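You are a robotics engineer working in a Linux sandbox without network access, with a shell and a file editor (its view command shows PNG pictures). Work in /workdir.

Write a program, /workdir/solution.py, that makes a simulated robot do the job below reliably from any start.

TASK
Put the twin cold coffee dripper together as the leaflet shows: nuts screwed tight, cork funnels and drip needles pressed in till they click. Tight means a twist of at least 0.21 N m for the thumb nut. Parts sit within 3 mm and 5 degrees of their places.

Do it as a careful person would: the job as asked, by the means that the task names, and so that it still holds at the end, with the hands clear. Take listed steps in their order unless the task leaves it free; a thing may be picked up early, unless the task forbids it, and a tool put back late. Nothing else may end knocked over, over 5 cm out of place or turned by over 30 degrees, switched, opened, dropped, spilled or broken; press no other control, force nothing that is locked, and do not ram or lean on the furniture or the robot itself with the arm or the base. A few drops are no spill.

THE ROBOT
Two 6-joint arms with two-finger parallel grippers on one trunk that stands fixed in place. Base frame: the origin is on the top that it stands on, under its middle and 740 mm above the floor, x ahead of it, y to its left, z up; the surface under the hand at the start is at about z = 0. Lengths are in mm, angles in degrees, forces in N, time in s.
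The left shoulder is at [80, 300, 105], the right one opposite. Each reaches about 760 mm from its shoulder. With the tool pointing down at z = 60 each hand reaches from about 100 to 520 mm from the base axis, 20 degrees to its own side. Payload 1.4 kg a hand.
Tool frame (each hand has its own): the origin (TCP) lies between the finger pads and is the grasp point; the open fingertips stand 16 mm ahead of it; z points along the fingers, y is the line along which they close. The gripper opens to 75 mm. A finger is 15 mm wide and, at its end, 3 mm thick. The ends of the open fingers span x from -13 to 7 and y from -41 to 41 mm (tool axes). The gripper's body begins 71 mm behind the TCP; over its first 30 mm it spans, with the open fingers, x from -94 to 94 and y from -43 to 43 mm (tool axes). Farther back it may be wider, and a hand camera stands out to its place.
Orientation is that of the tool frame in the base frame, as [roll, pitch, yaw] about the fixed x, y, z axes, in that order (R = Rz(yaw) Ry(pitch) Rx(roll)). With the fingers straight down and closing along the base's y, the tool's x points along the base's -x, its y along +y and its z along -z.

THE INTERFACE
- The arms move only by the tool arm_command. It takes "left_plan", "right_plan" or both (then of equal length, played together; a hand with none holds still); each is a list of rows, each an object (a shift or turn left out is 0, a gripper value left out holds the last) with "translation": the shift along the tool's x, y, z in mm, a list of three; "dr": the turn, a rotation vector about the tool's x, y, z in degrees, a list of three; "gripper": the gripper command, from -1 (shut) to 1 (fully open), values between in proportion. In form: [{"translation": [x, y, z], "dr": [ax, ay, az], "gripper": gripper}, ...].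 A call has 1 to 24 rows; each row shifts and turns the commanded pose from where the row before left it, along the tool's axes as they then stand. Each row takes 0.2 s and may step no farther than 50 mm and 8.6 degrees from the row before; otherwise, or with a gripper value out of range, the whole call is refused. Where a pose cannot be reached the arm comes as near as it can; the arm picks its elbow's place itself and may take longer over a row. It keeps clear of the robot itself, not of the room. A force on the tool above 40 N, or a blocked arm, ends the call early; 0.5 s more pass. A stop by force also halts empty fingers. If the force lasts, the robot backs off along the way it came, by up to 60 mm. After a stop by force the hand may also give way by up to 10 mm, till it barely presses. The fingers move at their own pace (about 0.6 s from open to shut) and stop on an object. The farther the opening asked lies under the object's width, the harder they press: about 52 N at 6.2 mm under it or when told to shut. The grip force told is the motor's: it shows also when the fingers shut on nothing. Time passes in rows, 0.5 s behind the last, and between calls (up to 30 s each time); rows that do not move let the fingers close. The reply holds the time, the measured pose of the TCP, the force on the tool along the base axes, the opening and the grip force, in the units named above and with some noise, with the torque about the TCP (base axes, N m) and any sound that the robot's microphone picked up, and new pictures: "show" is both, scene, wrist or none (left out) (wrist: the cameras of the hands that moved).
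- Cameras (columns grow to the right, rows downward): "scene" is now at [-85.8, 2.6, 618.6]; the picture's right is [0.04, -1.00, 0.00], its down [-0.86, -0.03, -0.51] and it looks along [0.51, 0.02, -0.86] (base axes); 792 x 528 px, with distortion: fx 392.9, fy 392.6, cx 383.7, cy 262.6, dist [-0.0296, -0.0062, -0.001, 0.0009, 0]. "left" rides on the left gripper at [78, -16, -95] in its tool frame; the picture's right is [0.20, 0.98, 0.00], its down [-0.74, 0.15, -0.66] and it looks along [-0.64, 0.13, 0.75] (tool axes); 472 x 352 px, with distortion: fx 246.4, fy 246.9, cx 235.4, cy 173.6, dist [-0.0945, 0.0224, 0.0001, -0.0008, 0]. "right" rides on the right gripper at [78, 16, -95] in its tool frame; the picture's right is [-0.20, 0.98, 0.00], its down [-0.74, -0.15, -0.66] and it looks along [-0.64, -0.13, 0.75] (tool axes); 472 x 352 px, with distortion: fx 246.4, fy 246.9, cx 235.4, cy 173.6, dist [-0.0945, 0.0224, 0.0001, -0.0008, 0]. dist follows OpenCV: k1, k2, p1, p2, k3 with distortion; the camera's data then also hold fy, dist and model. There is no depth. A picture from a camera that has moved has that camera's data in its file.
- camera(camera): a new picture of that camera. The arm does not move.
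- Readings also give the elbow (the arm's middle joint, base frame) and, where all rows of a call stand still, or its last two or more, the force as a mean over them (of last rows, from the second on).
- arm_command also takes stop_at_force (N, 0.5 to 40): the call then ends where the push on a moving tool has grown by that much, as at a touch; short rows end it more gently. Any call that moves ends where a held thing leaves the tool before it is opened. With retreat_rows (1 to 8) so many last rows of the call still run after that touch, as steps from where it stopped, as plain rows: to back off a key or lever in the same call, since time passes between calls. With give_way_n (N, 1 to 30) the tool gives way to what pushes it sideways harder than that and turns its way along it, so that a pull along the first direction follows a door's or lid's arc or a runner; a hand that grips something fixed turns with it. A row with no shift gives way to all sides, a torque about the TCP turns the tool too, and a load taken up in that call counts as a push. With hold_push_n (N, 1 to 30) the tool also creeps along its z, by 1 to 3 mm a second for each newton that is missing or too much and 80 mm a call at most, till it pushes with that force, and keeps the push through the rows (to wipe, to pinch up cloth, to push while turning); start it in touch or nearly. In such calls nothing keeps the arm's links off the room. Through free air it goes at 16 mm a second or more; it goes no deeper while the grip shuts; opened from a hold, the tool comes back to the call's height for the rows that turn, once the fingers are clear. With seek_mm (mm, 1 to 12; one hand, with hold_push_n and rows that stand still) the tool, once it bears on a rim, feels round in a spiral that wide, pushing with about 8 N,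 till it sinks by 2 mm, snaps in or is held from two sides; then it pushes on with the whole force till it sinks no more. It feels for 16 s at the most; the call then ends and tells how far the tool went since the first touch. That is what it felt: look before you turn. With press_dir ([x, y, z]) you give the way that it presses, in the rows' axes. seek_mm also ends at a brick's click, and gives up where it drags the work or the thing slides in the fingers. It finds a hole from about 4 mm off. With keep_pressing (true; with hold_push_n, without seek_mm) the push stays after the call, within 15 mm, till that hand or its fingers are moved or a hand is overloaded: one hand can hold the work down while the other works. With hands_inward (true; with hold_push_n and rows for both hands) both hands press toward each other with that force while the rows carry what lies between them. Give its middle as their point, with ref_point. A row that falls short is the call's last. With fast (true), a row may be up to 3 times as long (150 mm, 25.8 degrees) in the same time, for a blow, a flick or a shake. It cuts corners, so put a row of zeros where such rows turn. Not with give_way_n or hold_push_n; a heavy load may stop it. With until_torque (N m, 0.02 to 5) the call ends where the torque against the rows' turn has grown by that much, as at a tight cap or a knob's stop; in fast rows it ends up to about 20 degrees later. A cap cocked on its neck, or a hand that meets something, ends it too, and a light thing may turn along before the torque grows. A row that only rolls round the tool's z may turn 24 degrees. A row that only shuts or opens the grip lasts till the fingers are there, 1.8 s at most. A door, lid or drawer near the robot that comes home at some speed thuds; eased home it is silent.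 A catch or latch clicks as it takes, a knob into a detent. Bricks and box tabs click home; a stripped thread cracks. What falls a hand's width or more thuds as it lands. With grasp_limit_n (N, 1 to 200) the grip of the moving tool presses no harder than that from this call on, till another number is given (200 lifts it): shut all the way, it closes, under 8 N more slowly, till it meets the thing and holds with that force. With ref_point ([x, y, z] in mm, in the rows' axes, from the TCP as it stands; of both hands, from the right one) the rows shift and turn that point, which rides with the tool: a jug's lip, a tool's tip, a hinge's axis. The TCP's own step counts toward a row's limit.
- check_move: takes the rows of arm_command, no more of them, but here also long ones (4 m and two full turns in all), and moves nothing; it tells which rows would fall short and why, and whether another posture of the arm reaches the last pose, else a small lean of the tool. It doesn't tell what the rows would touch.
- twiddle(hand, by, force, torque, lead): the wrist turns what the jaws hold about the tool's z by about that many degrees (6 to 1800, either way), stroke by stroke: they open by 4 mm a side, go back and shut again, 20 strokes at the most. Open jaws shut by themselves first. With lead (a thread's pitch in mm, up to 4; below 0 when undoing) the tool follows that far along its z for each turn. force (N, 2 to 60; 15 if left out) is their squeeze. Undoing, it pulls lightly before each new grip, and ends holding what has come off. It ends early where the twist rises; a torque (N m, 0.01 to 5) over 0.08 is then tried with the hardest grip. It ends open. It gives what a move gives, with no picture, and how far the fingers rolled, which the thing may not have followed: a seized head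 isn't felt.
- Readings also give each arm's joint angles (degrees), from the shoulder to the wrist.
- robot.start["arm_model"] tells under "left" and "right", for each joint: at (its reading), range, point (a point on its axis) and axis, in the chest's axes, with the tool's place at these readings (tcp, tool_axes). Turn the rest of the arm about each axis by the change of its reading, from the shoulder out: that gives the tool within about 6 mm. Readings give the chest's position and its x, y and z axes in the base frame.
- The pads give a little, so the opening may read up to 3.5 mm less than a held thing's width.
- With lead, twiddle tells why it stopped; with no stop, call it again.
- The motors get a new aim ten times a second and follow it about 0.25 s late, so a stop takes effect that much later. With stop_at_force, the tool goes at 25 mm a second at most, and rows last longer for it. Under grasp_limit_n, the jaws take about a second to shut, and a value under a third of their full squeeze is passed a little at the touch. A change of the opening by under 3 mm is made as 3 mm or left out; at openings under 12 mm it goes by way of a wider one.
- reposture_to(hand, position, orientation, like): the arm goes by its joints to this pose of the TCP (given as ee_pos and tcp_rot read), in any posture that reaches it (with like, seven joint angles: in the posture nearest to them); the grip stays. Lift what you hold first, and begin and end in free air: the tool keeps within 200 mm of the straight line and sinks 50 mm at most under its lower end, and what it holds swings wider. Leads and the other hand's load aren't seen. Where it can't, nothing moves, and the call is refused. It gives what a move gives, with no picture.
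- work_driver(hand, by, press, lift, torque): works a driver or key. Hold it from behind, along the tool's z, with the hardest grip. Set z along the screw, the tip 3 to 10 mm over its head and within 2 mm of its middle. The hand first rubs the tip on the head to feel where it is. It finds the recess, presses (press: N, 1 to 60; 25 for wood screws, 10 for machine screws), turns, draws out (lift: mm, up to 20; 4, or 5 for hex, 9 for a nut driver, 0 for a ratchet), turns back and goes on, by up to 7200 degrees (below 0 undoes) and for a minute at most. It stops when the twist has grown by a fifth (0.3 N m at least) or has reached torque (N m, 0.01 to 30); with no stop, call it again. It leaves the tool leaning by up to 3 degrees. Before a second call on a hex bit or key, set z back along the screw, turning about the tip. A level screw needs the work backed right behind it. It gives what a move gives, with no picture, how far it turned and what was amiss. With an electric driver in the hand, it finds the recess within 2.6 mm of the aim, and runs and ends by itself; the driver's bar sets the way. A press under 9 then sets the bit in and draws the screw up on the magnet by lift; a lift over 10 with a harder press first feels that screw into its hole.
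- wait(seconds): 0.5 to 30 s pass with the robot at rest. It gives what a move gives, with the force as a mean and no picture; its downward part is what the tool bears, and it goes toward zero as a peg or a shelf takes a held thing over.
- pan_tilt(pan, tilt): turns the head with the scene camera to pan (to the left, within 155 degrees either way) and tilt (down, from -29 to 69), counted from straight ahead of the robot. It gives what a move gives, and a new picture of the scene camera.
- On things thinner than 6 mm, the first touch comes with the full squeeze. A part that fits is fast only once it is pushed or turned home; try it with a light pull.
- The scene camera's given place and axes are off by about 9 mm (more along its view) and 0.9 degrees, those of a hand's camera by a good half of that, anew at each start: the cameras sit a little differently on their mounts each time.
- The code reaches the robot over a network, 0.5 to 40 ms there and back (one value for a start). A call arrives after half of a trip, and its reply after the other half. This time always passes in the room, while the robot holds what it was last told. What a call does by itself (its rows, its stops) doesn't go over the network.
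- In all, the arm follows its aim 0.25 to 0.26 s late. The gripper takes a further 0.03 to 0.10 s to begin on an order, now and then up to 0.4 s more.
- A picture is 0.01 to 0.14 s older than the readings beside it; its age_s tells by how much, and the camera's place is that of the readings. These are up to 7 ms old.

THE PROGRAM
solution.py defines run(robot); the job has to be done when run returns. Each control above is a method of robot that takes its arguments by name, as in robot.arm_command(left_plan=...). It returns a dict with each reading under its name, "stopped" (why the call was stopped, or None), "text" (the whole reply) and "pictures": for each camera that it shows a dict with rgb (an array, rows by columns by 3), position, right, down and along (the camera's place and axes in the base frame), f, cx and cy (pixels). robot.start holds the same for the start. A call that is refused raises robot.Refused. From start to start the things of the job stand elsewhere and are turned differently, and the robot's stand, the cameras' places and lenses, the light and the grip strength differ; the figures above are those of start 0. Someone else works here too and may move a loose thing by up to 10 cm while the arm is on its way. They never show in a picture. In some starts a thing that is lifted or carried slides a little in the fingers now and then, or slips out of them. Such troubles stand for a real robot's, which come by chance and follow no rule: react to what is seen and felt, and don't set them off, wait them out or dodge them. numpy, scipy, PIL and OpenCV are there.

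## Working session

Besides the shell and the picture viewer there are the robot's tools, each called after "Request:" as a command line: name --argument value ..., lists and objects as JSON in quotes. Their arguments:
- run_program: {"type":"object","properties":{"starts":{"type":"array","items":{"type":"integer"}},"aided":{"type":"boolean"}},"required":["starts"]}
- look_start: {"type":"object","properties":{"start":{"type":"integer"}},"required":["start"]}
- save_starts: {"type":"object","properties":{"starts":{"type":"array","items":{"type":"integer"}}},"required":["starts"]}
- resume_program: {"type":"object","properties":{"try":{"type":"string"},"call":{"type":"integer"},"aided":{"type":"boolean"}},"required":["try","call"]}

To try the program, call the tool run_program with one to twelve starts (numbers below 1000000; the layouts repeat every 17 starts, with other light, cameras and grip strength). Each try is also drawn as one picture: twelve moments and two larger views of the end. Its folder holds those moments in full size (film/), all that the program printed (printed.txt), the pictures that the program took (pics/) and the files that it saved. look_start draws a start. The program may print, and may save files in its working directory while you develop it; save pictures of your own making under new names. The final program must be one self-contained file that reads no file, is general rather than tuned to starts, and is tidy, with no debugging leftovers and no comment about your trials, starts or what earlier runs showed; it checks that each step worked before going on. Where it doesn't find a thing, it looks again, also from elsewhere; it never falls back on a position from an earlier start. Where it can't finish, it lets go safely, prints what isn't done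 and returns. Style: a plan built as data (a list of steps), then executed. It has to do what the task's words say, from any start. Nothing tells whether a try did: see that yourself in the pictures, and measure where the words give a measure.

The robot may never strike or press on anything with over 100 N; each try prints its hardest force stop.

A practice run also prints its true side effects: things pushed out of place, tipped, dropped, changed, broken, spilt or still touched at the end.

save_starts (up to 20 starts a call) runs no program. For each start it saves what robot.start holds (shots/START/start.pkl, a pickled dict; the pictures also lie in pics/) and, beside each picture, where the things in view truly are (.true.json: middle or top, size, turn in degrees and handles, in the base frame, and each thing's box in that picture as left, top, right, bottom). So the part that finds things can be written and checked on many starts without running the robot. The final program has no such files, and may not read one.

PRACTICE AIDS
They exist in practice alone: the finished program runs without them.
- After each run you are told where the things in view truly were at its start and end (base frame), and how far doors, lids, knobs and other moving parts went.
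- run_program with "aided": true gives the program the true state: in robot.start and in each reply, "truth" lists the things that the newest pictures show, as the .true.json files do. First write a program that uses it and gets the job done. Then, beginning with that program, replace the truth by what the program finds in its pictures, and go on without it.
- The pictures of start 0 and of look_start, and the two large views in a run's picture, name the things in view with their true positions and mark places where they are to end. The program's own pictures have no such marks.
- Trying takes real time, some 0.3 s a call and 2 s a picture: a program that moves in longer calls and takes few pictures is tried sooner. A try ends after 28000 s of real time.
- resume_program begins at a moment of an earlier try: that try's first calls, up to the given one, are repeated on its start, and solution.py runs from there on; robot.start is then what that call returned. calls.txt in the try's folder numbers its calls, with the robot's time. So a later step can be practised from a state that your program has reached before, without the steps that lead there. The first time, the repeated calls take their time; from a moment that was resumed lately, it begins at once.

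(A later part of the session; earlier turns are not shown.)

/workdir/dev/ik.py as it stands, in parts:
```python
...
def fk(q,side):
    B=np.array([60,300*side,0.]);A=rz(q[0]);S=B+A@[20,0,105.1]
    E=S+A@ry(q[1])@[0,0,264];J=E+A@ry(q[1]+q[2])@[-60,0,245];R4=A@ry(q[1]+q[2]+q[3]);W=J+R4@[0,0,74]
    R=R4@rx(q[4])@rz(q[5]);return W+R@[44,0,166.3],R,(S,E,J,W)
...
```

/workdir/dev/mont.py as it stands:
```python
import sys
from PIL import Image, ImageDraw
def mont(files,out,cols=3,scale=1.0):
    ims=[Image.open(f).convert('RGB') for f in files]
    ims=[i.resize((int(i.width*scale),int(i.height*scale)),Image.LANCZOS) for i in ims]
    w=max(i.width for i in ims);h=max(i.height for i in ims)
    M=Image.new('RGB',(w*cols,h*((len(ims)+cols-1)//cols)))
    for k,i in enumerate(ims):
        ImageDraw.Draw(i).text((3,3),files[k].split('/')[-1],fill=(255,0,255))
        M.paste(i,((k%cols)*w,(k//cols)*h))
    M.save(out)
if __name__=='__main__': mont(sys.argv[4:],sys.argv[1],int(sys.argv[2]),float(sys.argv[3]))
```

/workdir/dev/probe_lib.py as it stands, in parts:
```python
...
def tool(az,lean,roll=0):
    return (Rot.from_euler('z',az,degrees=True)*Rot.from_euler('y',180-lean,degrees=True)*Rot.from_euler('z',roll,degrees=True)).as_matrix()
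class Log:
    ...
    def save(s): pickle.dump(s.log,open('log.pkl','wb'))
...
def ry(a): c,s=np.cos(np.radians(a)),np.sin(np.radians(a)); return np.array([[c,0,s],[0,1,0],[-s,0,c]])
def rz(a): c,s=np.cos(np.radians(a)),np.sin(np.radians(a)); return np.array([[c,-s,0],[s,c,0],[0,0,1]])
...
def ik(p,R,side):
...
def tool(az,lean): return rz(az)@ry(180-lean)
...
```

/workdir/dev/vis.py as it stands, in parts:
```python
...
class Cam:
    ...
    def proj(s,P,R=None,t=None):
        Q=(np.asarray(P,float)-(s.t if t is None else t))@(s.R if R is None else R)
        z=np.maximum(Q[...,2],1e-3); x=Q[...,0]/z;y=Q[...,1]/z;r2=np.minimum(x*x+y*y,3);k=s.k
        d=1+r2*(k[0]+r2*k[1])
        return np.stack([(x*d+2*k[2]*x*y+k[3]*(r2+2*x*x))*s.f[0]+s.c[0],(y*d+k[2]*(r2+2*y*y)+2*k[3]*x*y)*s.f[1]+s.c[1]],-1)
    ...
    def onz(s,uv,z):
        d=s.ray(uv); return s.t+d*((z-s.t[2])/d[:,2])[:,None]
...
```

View /tmp/a.png

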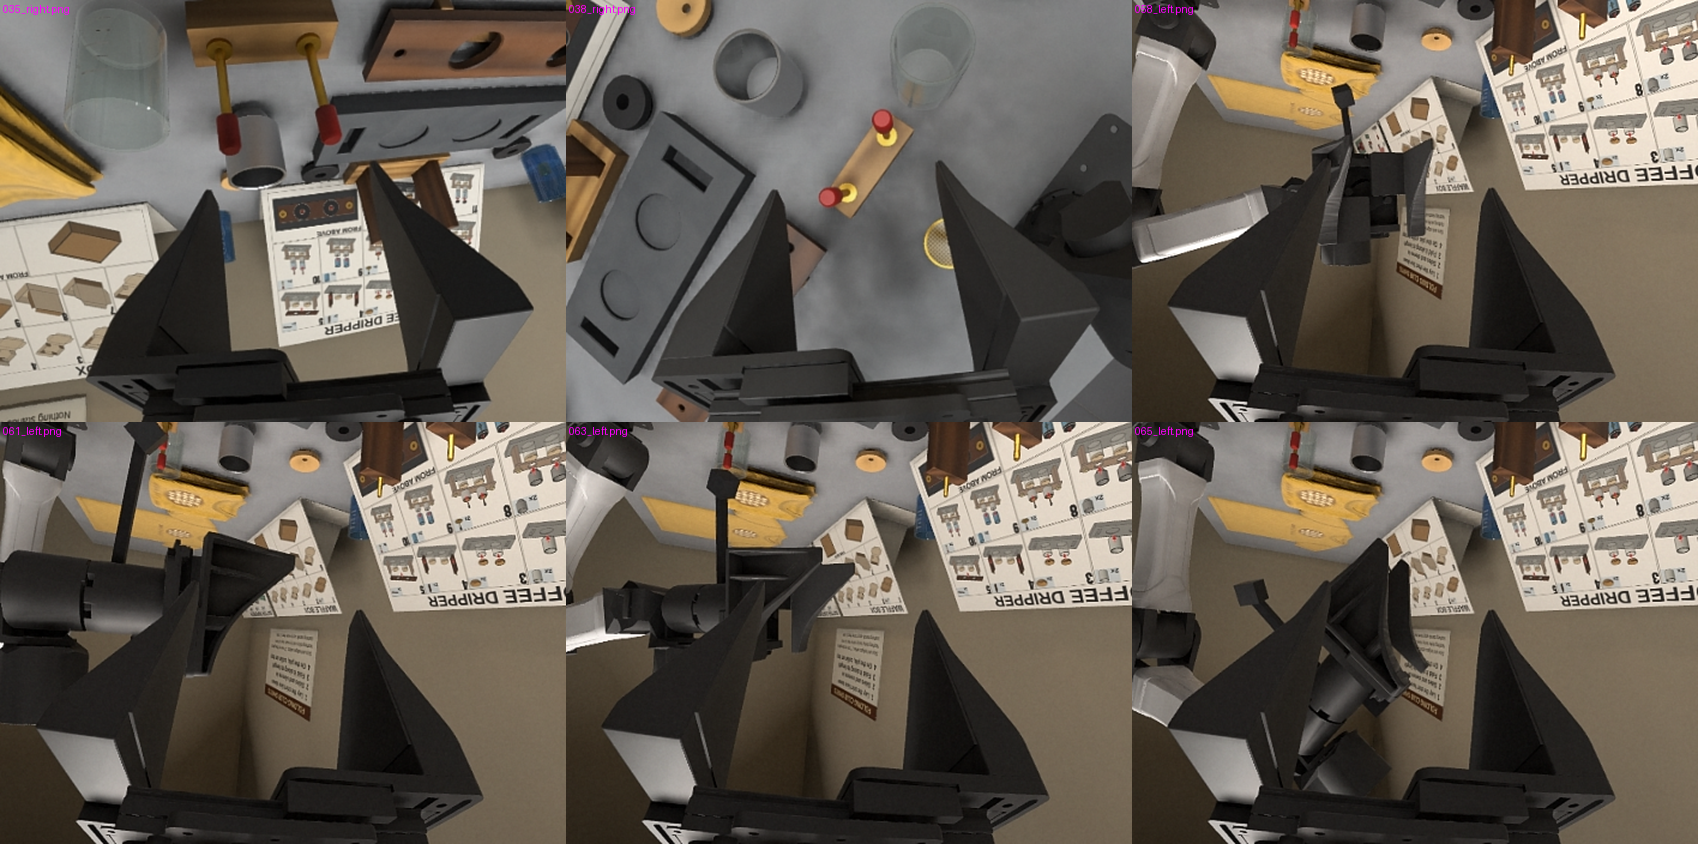

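View /tmp/b.png

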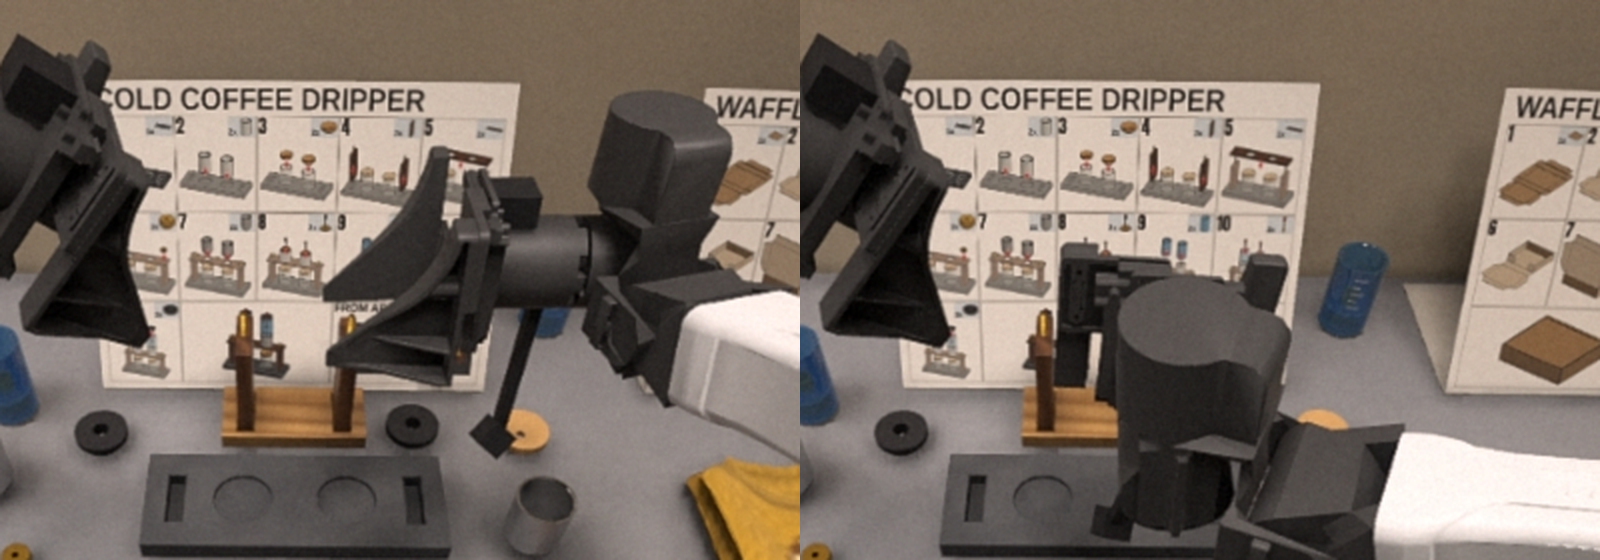

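```bash
cd /workdir
cat > dev/ba.py <<'EOF'
import numpy as np, cv2, pickle, sys
from vis import *
from scipy.optimize import least_squares
from scipy.sparse import lil_matrix
G0=dict(bx=365,by=0,bl=140,bw=50,bh=20,pr=28,py=50,sy=115,sw=9,sl=29,
 shx=245,shl=132,shw=29,shz=22,shr=20,shy=50,sdr=5,sdy=115,
 lgz=118,lgw=8,lgl=28,str=3.5,rkx=490,rky=0,rkl=72,rkw=40,rkh=18,
 cupr=27,cupi=24,cupz=12,cupf=19,lidr=28,lidz=8,lidh=9,lidp=24,ckr=28,ckz=8,ckh=5,ckp=24,nutr=14,nuth=4,flr=27,fli=25,tkr=28,tki=26,tkz=8,tkp=23,mfr=23,mfz=3,mkr=6,mkz=46,
 nx=230,ny=-217,nl=45,nw=15,nh=25,nkr=6,nkz=72,ncr=8,ncz=28,nsr=3)
def ring(c,r,z,n=36):
    a=np.arange(n)*2*np.pi/n+.03
    return np.c_[c[0]+r*np.cos(a),c[1]+r*np.sin(a),np.full(n,z)],np.c_[-np.sin(a),np.cos(a),np.zeros(n)]
def seg(a,b,n):
    a=np.array(a,float);b=np.array(b,float);t=(np.arange(n)+1)/(n+1)
    return a+(b-a)*t[:,None],np.tile((b-a)/np.linalg.norm(b-a),(n,1))
def rect(c,hx,hy,z,nx,ny):
    x,y=c
    return [seg((x+s*hx,y-hy,z),(x+s*hx,y+hy,z),ny) for s in (1,-1)]+[seg((x-hx,y+s*hy,z),(x+hx,y+s*hy,z),nx) for s in (1,-1)]
def posts(c,hx,hy,z0,z1,n): return [seg((c[0]+a*hx,c[1]+b*hy,z0),(c[0]+a*hx,c[1]+b*hy,z1),n) for a in (1,-1) for b in (1,-1)]
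def sides(c,r,z0,z1,eye,n):
    d=eye[:2]-c;D=np.linalg.norm(d)
    a=np.arctan2(d[1],d[0]);b=np.arccos(min(r/D,1))
    return [seg((c[0]+r*np.cos(a+s*b),c[1]+r*np.sin(a+s*b),z0),(c[0]+r*np.cos(a+s*b),c[1]+r*np.sin(a+s*b),z1),n) for s in (1,-1)]
def model(g,y0,loose,eye):
    E=[];S=[];T=[]
    def add(tag,cs):
        for c in cs: E.append(c);T.extend([tag]*len(c[0]))
    g=type('G',(),g)
    b=(g.bx,y0+g.by);add('base',rect(b,g.bw,g.bl,g.bh,14,36));S.append(('b',b,g.bw,g.bl,0,g.bh))
    add('basefoot',rect(b,g.bw,g.bl,0,6,12)+posts(b,g.bw,g.bl,0,g.bh,2))
    s=(g.shx,y0);add('shelf',rect(s,g.shw,g.shl,g.shz,8,30)+rect(s,g.shw,g.shl,g.shz-10,4,10));S.append(('b',s,g.shw,g.shl,g.shz-10,g.shz))
    r=(g.rkx,y0+g.rky);add('rack',rect(r,g.rkw,g.rkl,g.rkh,8,14));S.append(('b',r,g.rkw,g.rkl,0,g.rkh))
    r=(g.nx,y0+g.ny);add('nrack',rect(r,g.nw,g.nl,g.nh,5,12));S.append(('b',r,g.nw,g.nl,0,g.nh))
    for k in (1,-1):
        add('pocket',[ring((b[0],b[1]+k*g.py),g.pr,g.bh)]);add('slot',rect((b[0],b[1]+k*g.sy),g.sl,g.sw,g.bh,8,3))
        add('shole',[ring((s[0],s[1]+k*g.shy),g.shr,g.shz,24)]);add('sd',[ring((s[0],s[1]+k*g.sdy),g.sdr,g.shz,10)])
        c=np.array([490,y0+50*k]);add('leg',posts(c,g.lgl,g.lgw,g.rkh,g.lgz,10)+rect(c,g.lgl,g.lgw,g.lgz,6,2));S.append(('b',c,g.lgl,g.lgw,0,g.lgz))
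        add('stud',sides(c,g.str,g.lgz,146,eye,4));S.append(('c',c,g.str,0,148))
        c=np.array([230,y0-217+30*k]);add('needle',[ring(c,g.nkr,96,12),ring(c,g.nkr,g.nkz,12),ring(c,g.ncr,g.ncz,12)]+sides(c,g.nkr,g.nkz,96,eye,4)+sides(c,g.nsr,g.ncz,g.nkz,eye,4));S+=[('c',c,g.nkr,g.nkz,96),('c',c,g.nsr,0,96)]
    for n,c in loose:
        def cyl(r,z0,z1,foot=True,ns=None,nr=36,solid=True):
            add(n,[ring(c,r,z1,nr)]+([ring(c,r,z0,nr)] if foot else [])+sides(c,r,z0,z1,eye,ns or 2))
            if solid: S.append(('c',c,r,z0,z1))
        if n=='cup': cyl(g.cupr,g.cupz,68,ns=8);add(n,[ring(c,g.cupi,68)]+sides(c,g.cupf,0,g.cupz,eye,3)+[ring(c,g.cupf,0)]);S.append(('c',c,g.cupf,0,20))
        if n=='lid': cyl(g.lidr,g.lidz,16);add(n,[ring(c,g.lidh,16,14)])
        if n=='funnel': cyl(g.ckr,g.ckz,16);add(n,[ring(c,g.ckh,16,12)])
        if n=='nut': cyl(g.nutr,0,16,nr=20);add(n,[ring(c,g.nuth,16,10)])
        if n=='flask': cyl(g.flr,0,72,ns=8)
        if n=='tank': cyl(g.tkr,g.tkz,95,ns=12)
        if n=='filter': cyl(g.mfr,0,g.mfz,foot=False,ns=1);cyl(g.mkr,g.mkz,60,nr=12,ns=3)
    return np.vstack([e[0] for e in E]),np.vstack([e[1] for e in E]),np.array(T),S
def hidden(P,eye,S,e=.3):
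    D=eye-P;hid=np.zeros(len(P),bool);D=np.where(np.abs(D)<1e-9,1e-9,D)
    for s in S:
        z0,z1=s[-2:];ta=(z0+e-P[:,2])/D[:,2];tb=(z1-e-P[:,2])/D[:,2];lo=np.maximum(np.minimum(ta,tb),0);hi=np.minimum(np.maximum(ta,tb),1)
        Q=P[:,:2]-s[1]
        if s[0]=='b':
            for k in (0,1):
                ta=(-s[2+k]+e-Q[:,k])/D[:,k];tb=(s[2+k]-e-Q[:,k])/D[:,k];lo=np.maximum(lo,np.minimum(ta,tb));hi=np.minimum(hi,np.maximum(ta,tb))
        else:
            a=(D[:,:2]**2).sum(1);b=(Q*D[:,:2]).sum(1);c=(Q**2).sum(1)-(s[2]-e)**2;d=b*b-a*c;sq=np.sqrt(np.maximum(d,0))
            lo=np.maximum(lo,(-b-sq)/a);hi=np.where(d>0,np.minimum(hi,(-b+sq)/a),-1)
        hid|=lo<hi
    return hid
def prep(cam):
    cam.img=cv2.GaussianBlur(np.sqrt(cam.rgb.astype(np.float32)+8)*20,(0,0),.6)
    cam.gx=cv2.Sobel(cam.img,-1,1,0)/8;cam.gy=cv2.Sobel(cam.img,-1,0,1)/8
def samp(img,uv): return cv2.remap(img,uv[...,0].astype(np.float32),uv[...,1].astype(np.float32),cv2.INTER_LINEAR,borderMode=cv2.BORDER_REPLICATE)
def project(cam,P,T,S):
    uv=cam.proj(P);d=cam.proj(P+T*.2)-uv;n=np.c_[d[:,1],-d[:,0]]/np.maximum(np.linalg.norm(d,axis=1),1e-9)[:,None]
    h,w=cam.rgb.shape[:2];Q=(P-cam.t)@cam.R
    ok=(Q[:,2]>20)&(np.hypot(Q[:,0],Q[:,1])<1.6*Q[:,2])&(uv[:,0]>3)&(uv[:,0]<w-4)&(uv[:,1]>3)&(uv[:,1]<h-4)&~hidden(P,cam.t,S)
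    if cam.mask is not None:
        i=np.clip(np.round(uv).astype(int),0,[w-1,h-1]);ok&=~cam.mask[i[:,1],i[:,0]]
    return uv,n,ok
def strength(cam,uv,n):
    g=samp(cam.gx,uv)*n[...,0,None]+samp(cam.gy,uv)*n[...,1,None]
    return np.sqrt((g*g).mean(-1))
def edges(cam,uv,n,rng):
    t=np.arange(-rng-.5,rng+.6,.5);s=strength(cam,uv[:,None]+n[:,None]*t[:,None],n[:,None])
    pk=(s[:,1:-1]>=s[:,:-2])&(s[:,1:-1]>s[:,2:]);sc=np.where(pk,np.minimum(s[:,1:-1],12)*np.exp(-.5*(t[1:-1]/(.7*rng))**2),0)
    i=sc.argmax(1)+1;r=np.arange(len(s));a,b,c=s[r,i-1],s[r,i],s[r,i+1]
    off=t[i]+.25*(a-c)/np.minimum(a-2*b+c,-1e-6)
    return off,np.where(sc.max(1)>0,b,0)
def coarse(cam,P,T,S,span=30):
    best=(-1,)
    R0=cam.R.copy()
    for roll in np.arange(-6,6.1,1.):
        cam.R=R0@Rot.from_rotvec([0,0,np.radians(roll)]).as_matrix();uv,n,ok=project(cam,P,T,S)
        Q=(P[ok]-cam.t)@cam.R;n=n[ok];uv=uv[ok]
        J=[(cam.proj(P[ok],cam.R@Rot.from_rotvec(np.eye(3)[k]*1e-3).as_matrix())-uv)*1e3 for k in (0,1)]
        a=np.arange(-span,span+1,2)/cam.f[0];A,B=[x.ravel() for x in np.meshgrid(a,a)]
        s=np.minimum(strength(cam,uv[None]+A[:,None,None]*J[0]+B[:,None,None]*J[1],n[None]),5).mean(1);i=s.argmax()
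        if s[i]>best[0]: best=(s[i],cam.R@Rot.from_rotvec([A[i],B[i],0]).as_matrix())
    cam.R=best[1]
def fitcam(cam,mdl,ranges,t0=None,sig=8):
    t0=cam.t.copy() if t0 is None else t0
    for rng in ranges:
        P,T,tag,S=mdl(cam.t);uv,n,ok=project(cam,P,T,S);P,uv,n=P[ok],uv[ok],n[ok];off,st=edges(cam,uv,n,rng);k=st>1.5
        P,n,tg=P[k],n[k],(uv+n*off[:,None])[k];sc=max(.3,rng/6)
        f=lambda x:np.r_[((cam.proj(P,cam.R@Rot.from_rotvec(x[:3]/250).as_matrix(),cam.t+x[3:])-tg)*n).sum(1),(cam.t+x[3:]-t0)/sig*sc]
        o=least_squares(f,np.zeros(6),loss='cauchy',f_scale=sc);x=o.x
        cam.R=cam.R@Rot.from_rotvec(x[:3]/250).as_matrix();cam.t=cam.t+x[3:]
    return np.median(np.abs(o.fun)),(np.abs(o.fun)<.7).sum(),len(P)
def show(cam,mdl,S=3):
    P,T,tag,So=mdl(cam.t);uv,n,ok=project(cam,P,T,So);img=cv2.resize(cam.rgb,None,fx=S,fy=S,interpolation=cv2.INTER_CUBIC)
    for u in uv[ok]: cv2.circle(img,tuple(np.round(((u+.5)*S-.5)*8).astype(int)),9,(0,255,0),-1,cv2.LINE_AA,3)
    return img
def gripmask(hand):
    m=np.zeros((352,472),np.uint8)
    cv2.fillPoly(m,[np.array([(165,122),(172,135),(165,200),(146,298),(225,300),(240,280),(275,280),(280,200),(297,148),(310,155),(385,245),(412,310),(375,352),(55,352),(55,315),(22,255),(40,225),(120,172)])],1)
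    m=cv2.dilate(m,np.ones((11,11),np.uint8))>0
    return m if hand=='left' else m[:,::-1]
EOF
cat > dev/ba1.py <<'EOF'
from ba import *
np.set_printoptions(precision=1,suppress=True,linewidth=200)
log=pickle.load(open('../runs/004_start0/log.pkl','rb'))
loose=[(t['name'].split()[-1],np.array(t['centre'][:2])) for t in log[0][2]['truth'] if t['name'].split()[-1] not in('leg','shelf','needle')]+[('funnel',np.array([471,-270.])),('nut',np.array([307,231.]))]
cam=Cam([o for n,k,o in log if n=='pan_tilt'][0]['pictures']['scene']);cam.mask=None;prep(cam)
def mdl(eye):
    P,T,tag,S=model(G0,-30,loose,eye);k=np.isin(tag,['shelf','cup','lid','funnel','nut','tank','filter']);return P[k],T[k],tag[k],S
t0=cam.t.copy();P,T,tag,S=mdl(cam.t);coarse(cam,P,T,S,10);print(fitcam(cam,mdl,[4,3,2,1.5,1.5],sig=20),cam.t-t0)
for z in (16,20,24): print(z,cam.onz(np.array([[452,304],[742,306],[751,396],[442,394],[544,346],[648,349],[477,345],[715,348]])/2+[100,75]-.25,z)[:,:2].ravel())
save('/tmp/a.png',show(cam,lambda e:model(G0,-30,loose,e),4)[500:1400,900:2400])
EOF
cd dev; python3 ba1.py
```

```text
(np.float64(0.3726866908556856), np.int64(646), 901) [-6.3 -8.8  5.8]
16 [ 431.4  114.6  432.6 -181.1  322.4 -176.8  321.   113.3  378.8   19.1  376.4  -82.6  379.2   84.9  378.5 -148.3]
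20 [ 428.   113.8  429.2 -179.9  319.7 -175.7  318.3  112.5  375.8   19.   373.4  -82.2  376.2   84.3  375.5 -147.4]
24 [ 424.6  113.   425.8 -178.8  317.1 -174.6  315.7  111.7  372.8   18.8  370.4  -81.7  373.1   83.7  372.5 -146.5]
```

View /tmp/a.png

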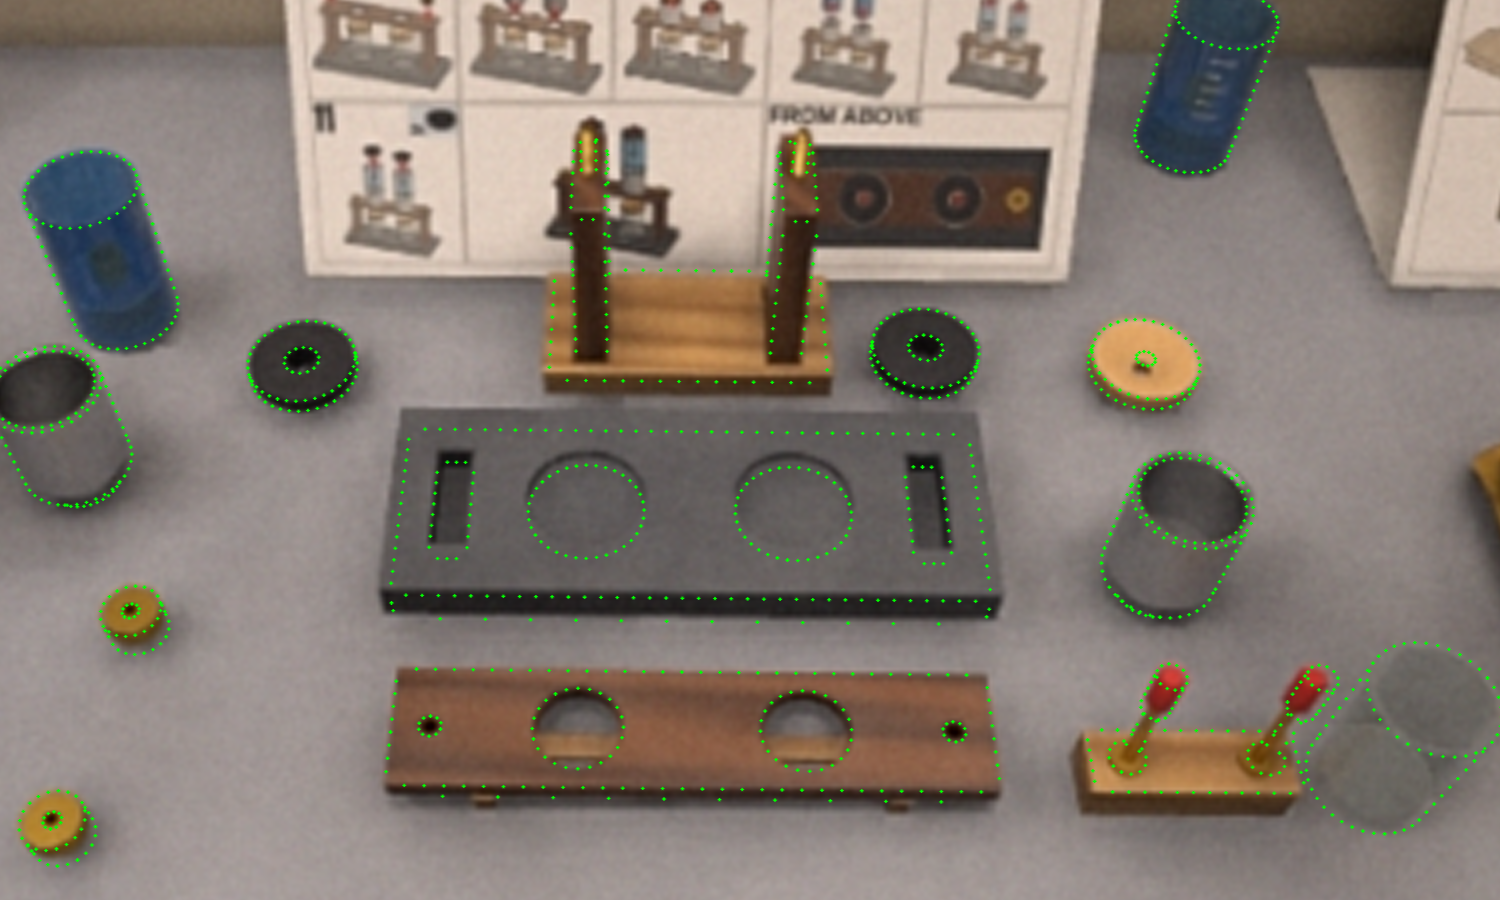

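```bash
cd /workdir/dev; sed -i 's/bx=365,by=0,bl=140,bw=50,bh=20/bx=375,by=0,bl=145,bw=55,bh=20/; s/nutr=14/nutr=12.5/; s/nx=230,ny=-217,nl=45/nx=230,ny=-215,nsp=28,nl=48/; s/y0-217+30\*k/y0+g.ny+g.nsp*k/; s/ckh=5,/ckh=4.5,ckd=12,/; s/ring(c,g.ckh,16,12)/ring(c,g.ckh,g.ckd,12)/; s/rkl=72,rkw=40,rkh=18/rkl=73,rkw=38,rkh=18/; s/lgz=118/lgz=120/;s/ring(c,g.nkr,96,12)/ring(c,g.nkr,g.ntop,12)/;s/nsr=3)/nsr=3,ntop=96,ckt=16,nutt=16,cupt=68,flt=72)/' ba.py
sed -i "s/cyl(g.ckr,g.ckz,16)/cyl(g.ckr,g.ckz,g.ckt,solid=False);S.append(('c',c,g.ckr,g.ckz,g.ckd))/; s/cyl(g.nutr,0,16,nr=20);add(n,\[ring(c,g.nuth,16,10)\])/cyl(g.nutr,0,g.nutt,nr=20);add(n,[ring(c,g.nuth,g.nutt,10)])/" ba.py
cat > ba2.py <<'EOF'
from ba import *
from ik import *
np.set_printoptions(precision=2,suppress=True,linewidth=200)
log=pickle.load(open('../runs/004_start0/log.pkl','rb'))
loose=[(t['name'].split()[-1],np.array(t['centre'][:2])) for t in log[0][2]['truth'] if t['name'].split()[-1] not in('leg','shelf','needle')]+[('funnel',np.array([471,-270.])),('nut',np.array([307,231.]))]
cams=[]
for lg in (log,pickle.load(open('../runs/002_start0/log.pkl','rb'))):
  for i,(n,k,o) in enumerate(lg):
    for c,p in o.get('pictures',{}).items():
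        if lg is log and i>36: continue
        if lg is not log and (i==0 or c=='scene'): continue
        if c=='scene' and n!='pan_tilt': continue
        cam=Cam(p);cam.mask=None if c=='scene' else gripmask(c);prep(cam);cam.name=c;cam.o=o;cam.i=i+(0 if lg is log else 100);cam.t0=cam.t.copy();cam.R0=cam.R.copy()
        mdl=lambda e:model(G0,-30,loose,e)
        P,T,tag,S=mdl(cam.t)
        if project(cam,P,T,S)[2].sum()<150: continue
        coarse(cam,P,T,S,30 if c!='scene' else 10);r=fitcam(cam,mdl,[8,6,4,3,2,2],sig=10)
        print(c,cam.i,r,cam.t-cam.t0,np.degrees(Rot.from_matrix(cam.R@cam.R0.T).as_rotvec()))
        cams.append(cam)
pickle.dump((cams,loose),open('/tmp/cams.pkl','wb'))
EOF
time python3 ba2.py
```

```text
right 0 (np.float64(0.42953895156557664), np.int64(159), 230) [-2.32  4.33  4.62] [-0.59  0.91 -5.14]
left 0 (np.float64(0.25098434962828925), np.int64(163), 213) [-9.36 -0.15 -2.27] [ 1.57 -3.11 -0.91]
scene 3 (np.float64(0.47915656812000906), np.int64(1061), 1644) [-6.03 -8.59  5.5 ] [-0.13 -0.08  0.77]
left 5 (np.float64(0.5815056357271757), np.int64(251), 439) [ -3.44 -10.19   8.97] [-2.03 -2.25 -1.63]
left 6 (np.float64(0.46423482285146456), np.int64(199), 320) [-6.58 -4.74  4.85] [-3.07 -2.49 -0.87]
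left 7 (np.float64(0.5698572666589838), np.int64(217), 377) [-3.62 -9.79  6.08] [-2.09 -2.49 -1.76]
left 8 (np.float64(0.6053340379019625), np.int64(196), 358) [-10.55 -10.66   4.49] [-3.01 -2.37 -1.43]
left 9 (np.float64(0.6290329996153988), np.int64(162), 312) [ -4.63 -14.4    6.13] [-2.08 -1.65 -1.21]
left 10 (np.float64(0.617913754129109), np.int64(130), 242) [-3.23 -4.86  3.03] [-0.48 -4.56 -0.61]
left 11 (np.float64(0.27720235372508084), np.int64(208), 271) [-6.43 -9.39  6.53] [ 0.3  -3.74 -1.24]
left 12 (np.float64(0.27912654945693605), np.int64(213), 279) [-8.5  -9.84 10.12] [ 0.81 -3.61 -0.89]
left 13 (np.float64(0.3443200080283577), np.int64(122), 147) [-10.83 -10.77  10.13] [-0.04 -4.02 -0.91]
left 15 (np.float64(0.2473936951916844), np.int64(152), 198) [-5.56 -4.12  5.15] [ 0.43 -4.31 -1.22]
left 17 (np.float64(0.41097586160957283), np.int64(332), 516) [-6.25 -6.2   0.45] [-2.45 -2.69  0.51]
left 18 (np.float64(0.41616892564336), np.int64(148), 221) [-6.49 -1.54  0.  ] [ 1.15 -3.62 -0.25]
left 19 (np.float64(0.4038543174382089), np.int64(184), 255) [-7.16  1.06  1.18] [ 1.2  -3.05  0.14]
left 20 (np.float64(0.4664954541499171), np.int64(162), 243) [-7.34 -2.51 -0.51] [-0.41 -3.19  0.85]
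left 21 (np.float64(0.518019419884828), np.int64(385), 609) [-2.08 -1.06 -0.12] [-1.   -3.48  0.27]
right 24 (np.float64(0.5702088278689822), np.int64(454), 792) [-6.65  3.9  -1.22] [ 1.8   2.23 -5.2 ]
right 26 (np.float64(0.5530142100660481), np.int64(340), 583) [-3.72 -9.73  4.77] [ 0.24 -3.94 -5.09]
right 27 (np.float64(0.4341925599946822), np.int64(233), 360) [-6.65 -1.81  6.68] [-1.78 -3.54 -4.55]
right 28 (np.float64(0.7906024432863996), np.int64(128), 271) [-1.07  0.44 -0.65] [-2.82 -3.73 -4.88]
right 29 (np.float64(0.7368111627602871), np.int64(128), 270) [ 8.56 -4.27  2.06] [-1.57 -1.42 -4.52]
right 31 (np.float64(0.45601392492043114), np.int64(140), 217) [-8.54  2.56 -5.12] [ 2.43  3.67 -4.7 ]
right 32 (np.float64(0.48832486255428614), np.int64(394), 640) [-7.53  0.93  3.16] [-1.78  0.98 -6.15]
right 33 (np.float64(0.45932989096632776), np.int64(466), 700) [-7.34 -0.    1.95] [-1.04  1.81 -5.99]
right 34 (np.float64(0.5044348386995021), np.int64(311), 519) [-1.81  4.16 -1.49] [-0.39  0.2  -5.66]
right 36 (np.float64(0.6243651350745818), np.int64(362), 666) [-4.58 -9.02  2.36] [-1.76  3.13 -5.2 ]
left 131 (np.float64(0.3544875799951063), np.int64(239), 316) [-8.4  -1.77 -0.28] [-0.49 -3.57  0.8 ]
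left 133 (np.float64(0.46057600783278674), np.int64(513), 777) [-7.76 -5.26  0.68] [-1.13 -3.34  0.14]
left 135 (np.float64(0.5969731054524474), np.int64(389), 714) [-3.59 -0.36 -1.44] [-0.85 -3.77  0.07]
left 137 (np.float64(0.43605666013848926), np.int64(380), 594) [-6.68 -4.18 -2.65] [-0.88 -3.83 -0.71]
left 139 (np.float64(0.38652609197252247), np.int64(165), 248) [-7.51  0.28  0.58] [ 1.01 -3.05 -0.28]
real	0m21.339s
user	0m21.402s
sys	0m2.709s
```

```bash
cd /workdir/dev; cat > ba3.py <<'EOF'
from ba import *
np.set_printoptions(precision=2,suppress=True,linewidth=200)
cams,loose=pickle.load(open('/tmp/cams.pkl','rb'))
G=dict(G0);fixed=('shx','shz','nx','cupt','flt')
keys=[k for k in G if k not in fixed];L0=np.array([c for n,c in loose]);L=L0.copy()
for rng in (4,3,3,2,2,1.5,1.5):
    nk=len(keys);ng=nk+L.size;N=ng+6*len(cams);H=np.zeros((N,N));b=np.zeros(N);res=[];tags=[]
    for ci,cam in enumerate(cams):
        mk=lambda G,L,t:model(G,-30,[(n,c) for (n,_),c in zip(loose,L)],t)
        P,T,tag,S=mk(G,L,cam.t);uv,n,ok=project(cam,P,T,S);off,st=edges(cam,uv,n,rng);ok&=(st>1.5)&(tag!='basefoot')
        J=np.zeros((ok.sum(),ng+6));d=lambda u:((u-uv)*n).sum(1)[ok]
        for j,k in enumerate(keys): J[:,j]=d(cam.proj(mk({**G,k:G[k]+.1},L,cam.t)[0]))/.1
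        for j in range(L.size): L2=L.copy();L2.flat[j]+=.1;J[:,nk+j]=d(cam.proj(mk(G,L2,cam.t)[0]))/.1
        for j in range(3):
            J[:,ng+j]=d(cam.proj(P,cam.R@Rot.from_rotvec(np.eye(3)[j]*1e-3).as_matrix()))/.25;J[:,ng+3+j]=d(cam.proj(P,None,cam.t+np.eye(3)[j]*.1))/.1
        r=off[ok];w=1/(1+(r/max(.3,rng/5))**2)*np.minimum(st[ok]/5,1);idx=np.r_[np.arange(ng),ng+6*ci+np.arange(6)]
        H[np.ix_(idx,idx)]+=J.T@(J*w[:,None]);b[idx]+=J.T@(w*r);res+=list(r);tags+=list(tag[ok])
    pr=np.r_[np.full(nk,.02),np.full(L.size,3),np.full(6*len(cams),.001)];H+=np.diag(pr);b[nk:ng]-=3*(L-L0).ravel()
    x=np.linalg.solve(H,b)
    for j,k in enumerate(keys): G[k]+=x[j]
    L=L+x[nk:ng].reshape(-1,2)
    for ci,cam in enumerate(cams): y=x[ng+6*ci:][:6];cam.R=cam.R@Rot.from_rotvec(y[:3]/250).as_matrix();cam.t=cam.t+y[3:]
    print(rng,np.median(np.abs(res)),flush=True)
print({k:round(float(v),1) for k,v in G.items()});print((L-L0).ravel())
res=np.array(res);tags=np.array(tags);print({t:round(float(np.median(np.abs(res[tags==t]))),2) for t in set(map(str,tags))})
pickle.dump((cams,[(n,c) for (n,_),c in zip(loose,L)],G),open('/tmp/cams2.pkl','wb'))
EOF
time python3 ba3.py
```

```text
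4 0.5763388703243786
3 0.46562953912839433
3 0.4233279961735097
2 0.36894822797486765
2 0.3445089413128851
1.5 0.3180899414170526
1.5 0.30423625750080385
{'bx': 370.4, 'by': -0.1, 'bl': 145.0, 'bw': 55.1, 'bh': 23.5, 'pr': 28.6, 'py': 49.9, 'sy': 115.0, 'sw': 8.6, 'sl': 28.5, 'shx': 245.0, 'shl': 132.1, 'shw': 29.1, 'shz': 22.0, 'shr': 19.9, 'shy': 50.0, 'sdr': 3.9, 'sdy': 114.6, 'lgz': 122.0, 'lgw': 7.6, 'lgl': 27.4, 'str': 2.9, 'rkx': 491.0, 'rky': 0.0, 'rkl': 74.9, 'rkw': 36.8, 'rkh': 17.8, 'cupr': 26.9, 'cupi': 24.1, 'cupz': 10.7, 'cupf': 21.1, 'lidr': 27.8, 'lidz': 7.3, 'lidh': 8.2, 'lidp': 24.0, 'ckr': 27.9, 'ckz': 7.6, 'ckh': 4.6, 'ckd': 7.8, 'ckp': 24.0, 'nutr': 13.0, 'nuth': 3.1, 'flr': 27.0, 'fli': 25.0, 'tkr': 27.6, 'tki': 26.0, 'tkz': 6.7, 'tkp': 23.0, 'mfr': 23.0, 'mfz': 2.9, 'mkr': 5.8, 'mkz': 45.9, 'nx': 230.0, 'ny': -214.9, 'nsp': 28.0, 'nl': 44.8, 'nw': 14.9, 'nh': 23.6, 'nkr': 5.8, 'nkz': 75.5, 'ncr': 7.9, 'ncz': 27.2, 'nsr': 2.9, 'ntop': 94.7, 'ckt': 15.8, 'nutt': 15.8, 'cupt': 68.0, 'flt': 72.0}
[-0.37 -0.25  0.17  0.14  0.39 -0.14 -0.47 -0.2  -0.18 -0.13 -0.23 -0.1  -0.05 -0.03 -0.34  0.37 -0.08 -0.47 -0.    0.09 -0.07  0.07  0.35 -0.1  -0.23  0.09  0.3  -0.2 ]
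{'filter': 0.26, 'slot': 0.32, 'nrack': 0.18, 'flask': 0.55, 'nut': 0.3, 'sd': 0.53, 'shole': 0.59, 'tank': 0.31, 'funnel': 0.27, 'base': 0.18, 'cup': 0.48, 'leg': 0.31, 'stud': 0.36, 'needle': 0.25, 'shelf': 0.15, 'lid': 0.28, 'rack': 0.26, 'pocket': 0.42}
real	1m22.187s
user	1m44.414s
sys	0m0.699s
```

```bash
cd /workdir/dev; cat > ba4.py <<'EOF'
from ba import *
from ik import *
np.set_printoptions(precision=2,suppress=True,linewidth=200)
cams,loose,G=pickle.load(open('/tmp/cams2.pkl','rb'))
def torques(q,sd):
    p,R,(S,E,J,W)=fk(q,sd);A=rz(q[0]);R4=A@ry(q[1]+q[2]+q[3])
    ax=[np.array([0,0,1.]),A[:,1],A[:,1],A[:,1],R4[:,0],R[:,2]];pt=[S,S,E,J,W,W]
    ms=[(1,1.4,(S+E)/2),(2,1.0,(E+J)/2),(3,.45,(J+W)/2),(4,.4,W+R[:,2]*20),(5,.7,W+R@[8,0,85])]
    return np.array([sum(np.cross(c-pt[i],[0,0,-9.81*m])@ax[i] for j,m,c in ms if j>=i)/1000 for i in range(6)])
for h,sd in (('left',1),('right',-1)):
    C=[c for c in cams if c.name==h]
    D=[]
    for c in C:
        p=np.array(c.o[h+'_ee_pos']);R=Rot.from_euler('xyz',c.o[h+'_tcp_rot'],degrees=True).as_matrix();q=ik(p,R,sd)
        D.append((q,torques(q,sd),R.T@(c.t0-p),R.T@c.R0,c))
    print(h,np.mean([d[2] for d in D],0),np.std([d[2] for d in D],0));print(np.mean([d[3] for d in D],0).T.round(4).tolist())
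    mt=np.mean([d[2] for d in D],0);mR=Rot.from_matrix([d[3] for d in D]).mean().as_matrix()
    for name,mask in (('offs+mount',[1]*12+[0]*12),('+flex',[1]*18+[0]*6),('+flex+play',[1]*24)):
        mask=np.array(mask)
        def f(x,full=False):
            x=x*mask;r=[]
            for q,tau,_,_,c in D:
                p,R,_=fk(q+x[:6]+x[12:18]*tau+x[18:24]*np.tanh(tau/.05),sd);t=p+R@(mt+x[6:9]);Rc=R@Rot.from_rotvec(np.radians(x[9:12])).as_matrix()@mR
                r.append(np.r_[(c.t+c.R[:,2]*150)-(t+Rc[:,2]*150),3*np.degrees(Rot.from_matrix(c.R@Rc.T).as_rotvec())])
            return np.array(r) if full else np.r_[np.ravel(r),x*np.r_[[.1]*6,[.1]*3,[.5]*3,[.1]*6,[.1]*6]]
        o=least_squares(f,np.zeros(24),loss='soft_l1');r=f(o.x,True)
        print(name,'off',o.x[:6],'mount',o.x[6:12],'flex',o.x[12:18],'play',o.x[18:]);print('   rms',np.sqrt((r**2).mean(0))/[1,1,1,3,3,3])
    for d,e in zip(D,r): print(d[4].i,d[0].round(),d[1].round(1),(e/[1,1,1,3,3,3]).round(1))
EOF
python3 ba4.py
```

```text
left [ 77.84 -16.33 -95.43] [0.19 0.19 0.17]
[[0.2023, 0.9793, 0.0004], [-0.7394, 0.153, -0.6556], [-0.6421, 0.1324, 0.7551]]
offs+mount off [-0.89 -0.63  2.14 -4.48 -1.95 -0.15] mount [  1.5   -3.17 -13.08  -0.24   0.24   0.24] flex [0. 0. 0. 0. 0. 0.] play [0. 0. 0. 0. 0. 0.]
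   rms [3.44 5.46 1.18 0.27 0.3  0.2 ]
+flex off [-1.07 -1.6   1.73 -4.01 -2.18 -0.24] mount [  0.69  -2.41 -10.39  -0.08   0.14   0.18] flex [-0.    0.07  0.08  0.27  0.21  1.95] play [0. 0. 0. 0. 0. 0.]
   rms [3.27 5.42 1.17 0.27 0.27 0.19]
+flex+play off [-1.16 -0.83  1.07 -3.84 -2.28 -0.27] mount [  1.2   -2.31 -10.27  -0.     0.11   0.17] flex [-0.    0.09 -0.01 -0.13 -1.34  0.1 ] play [-0.   -0.83  1.07  0.32  0.62  2.07]
   rms [3.12 5.54 1.08 0.28 0.25 0.18]
0 [-0. 25. 76. 80.  0. -1.] [ 0.   8.6  5.  -0.1 -0.   0. ] [-10.9   4.7  -2.6  -0.7  -0.1  -0.1]
5 [-66.  32.  75.  81. -35.  77.] [ 0.   9.4  4.9 -0.2  0.4 -0. ] [ 0.2 -6.3  0.5  0.2 -0.1  0.2]
6 [-58.  22.  94.  68. -30.  81.] [ 0.   8.   4.9 -0.1  0.4 -0. ] [ 0.6 -6.6  0.2  0.1  0.2  0. ]
7 [-64.  42.  66.  84. -33.  67.] [ 0.  10.4  4.7 -0.3  0.4 -0. ] [ 1.4 -4.8 -0.  -0.  -0.3  0.2]
8 [-81.  30.  87.  81. -30.  54.] [ 0.   8.6  4.4 -0.5  0.4 -0. ] [-1.  -9.9 -0.4  0.  -0.1  0.2]
9 [-79.  19. 104.  76. -30.  55.] [ 0.   7.1  4.3 -0.5  0.4 -0. ] [ -1.  -10.4  -0.4   0.2  -0.2   0.1]
10 [-38. -23. 137.  65.  -1.  62.] [ 0.   1.7  5.  -0.   0.1 -0. ] [-0.2 -3.7 -0.3  0.2 -0.4  0.2]
11 [-30.  23.  91.  79. -33.  66.] [ 0.   8.   4.6 -0.4  0.4 -0. ] [-0.2  1.  -0.1 -0.3  0.2  0.2]
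12 [-24.  37.  66.  79. -35.  85.] [ 0.  10.   5.  -0.1  0.4 -0. ] [-2.3  3.1 -0.3 -0.3  0.2  0.1]
13 [-40.  40.  65.  80. -34.  67.] [ 0.  10.4  4.9 -0.1  0.4 -0. ] [-0.9  0.2  3.4  0.2  0.  -0. ]
15 [-24. -16. 129.  75. -19.  65.] [ 0.   2.4  4.8 -0.2  0.3 -0. ] [-2.2  0.   0.7 -0.1 -0.2  0. ]
17 [-80. -15. 136.  19.   4.   4.] [ 0.   3.7  5.9  1.  -0.   0. ] [ -3.  -12.5  -1.1   0.3  -0.5   0. ]
18 [-18.   9. 112.  28.  -1.  -3.] [0.  6.9 5.6 0.8 0.  0. ] [-1.2  2.6 -0.5 -0.1 -0.3 -0.2]
19 [ -3. -19. 139.  20.   1.   2.] [ 0.   3.1  5.9  1.  -0.   0. ] [-2.8  3.4  0.  -0.1 -0.1 -0.3]
20 [-32.  13.  92.  30.   2.   2.] [ 0.   8.1  6.2  1.1 -0.   0. ] [ 1.2  0.1  0.3  0.1 -0.1  0.1]
21 [-47. -21. 141.  27.  11.  15.] [ 0.   2.7  5.7  0.8 -0.1  0. ] [-0.3 -6.8  0.4 -0.  -0.2  0.1]
131 [-38.  10.  83.  47.   1.   1.] [ 0.   7.4  6.   1.  -0.  -0. ] [-0.5  1.1  0.5  0.2 -0.5  0.1]
133 [-56.  -5. 110.  45.  -3.  -5.] [ 0.   5.2  5.8  0.8  0.  -0. ] [-1.3 -4.4 -0.5  0.3 -0.5  0.2]
135 [-40. -23. 143.  11.   0.   0.] [ 0.   2.8  6.1  1.2 -0.  -0. ] [-0.3 -4.2  1.1  0.4 -0.3  0.1]
137 [-48. -21. 128.  74.  -0.   2.] [ 0.   2.   5.  -0.1  0.  -0. ] [-5.4 -1.2 -0.4  0.2  0.1  0.2]
139 [-11.  11.  86.  62.  -0.  -2.] [0.  7.2 5.6 0.5 0.  0. ] [-4.4  5.3 -1.1 -0.6 -0.1 -0.3]
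right [ 77.85  16.03 -95.01] [0.19 0.17 0.19]
[[-0.2034, 0.9791, -0.001], [-0.7382, -0.1541, -0.6567], [-0.6432, -0.1328, 0.7541]]
offs+mount off [-0.15 -0.   -0.17  1.31  1.3   5.14] mount [ 3.55 -3.89 -0.51 -0.23  0.91  0.55] flex [0. 0. 0. 0. 0. 0.] play [0. 0. 0. 0. 0. 0.]
   rms [1.9  1.67 2.87 0.77 0.41 0.18]
+flex off [-0.22 -0.64 -0.35  1.23  1.32  5.04] mount [ 2.94 -3.59 -0.09 -0.38  0.89  0.52] flex [ 0.    0.08  0.05  0.49 -0.54  0.11] play [0. 0. 0. 0. 0. 0.]
   rms [1.47 1.76 2.85 0.75 0.34 0.18]
+flex+play off [-0.43 -0.44 -0.19  0.59  1.36  4.85] mount [ 3.99 -2.6  -2.66 -0.33  1.36  0.44] flex [ 0.    0.08  0.08 -0.28  3.31  0.13] play [ 0.   -0.02 -0.19  0.45 -1.01  2.71]
   rms [1.05 1.71 2.8  0.78 0.37 0.17]
0 [ 0. 26. 73. 82. -0. -0.] [ 0.   8.7  5.  -0.1  0.  -0. ] [1.9 2.6 6.  0.1 0.1 0.2]
24 [ 18. -49. 133.  61.  -1.  -1.] [ 0.  -0.7  5.7  0.9  0.  -0. ] [ 1.2  0.  -1.3  0.3 -0.3  0. ]
26 [ 74. -17. 128.  85.  31. -61.] [ 0.   2.1  4.6 -0.4 -0.4 -0. ] [ 0.7 -4.2 -1.2 -0.3  0.2 -0. ]
27 [ 39.  18.  99.  81.  30. -56.] [ 0.   7.   4.4 -0.5 -0.4 -0. ] [ 0.4  2.1  0.8  0.5 -0.1  0. ]
28 [ 54.  20. 100.  70.  33. -73.] [ 0.   7.5  4.6 -0.3 -0.4 -0. ] [ 0.9 -0.6 -6.1 -1.8 -0.3  0.2]
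29 [ 59.  33.  81.  79.  32. -67.] [ 0.   9.2  4.6 -0.4 -0.4 -0. ] [ 1.  -0.1 -2.1 -1.6  1.  -0.2]
31 [26.  7. 99. 30. -2. -3.] [0.  7.2 6.2 1.1 0.  0. ] [-1.4  1.4 -0.2  0.1  0.2  0. ]
32 [44. 11. 82. 78.  1.  4.] [ 0.   6.7  5.2  0.2 -0.   0. ] [ 0.6  0.   1.2 -0.2 -0.3 -0.3]
33 [ 45.  -4. 102.  63.   2.   5.] [ 0.   4.9  5.5  0.5 -0.  -0. ] [-0.1 -0.5  0.1 -0.2  0.  -0.1]
34 [53. 13. 90. 65. 15. 51.] [ 0.   7.3  5.4  0.3 -0.1  0. ] [-1.4  0.2  0.4 -0.5 -0.   0. ]
36 [ 33.   9.  94.  63. -15. -46.] [ 0.   6.7  5.4  0.3  0.1 -0. ] [ 0.4 -0.8  1.6  0.  -0.1 -0.3]
```

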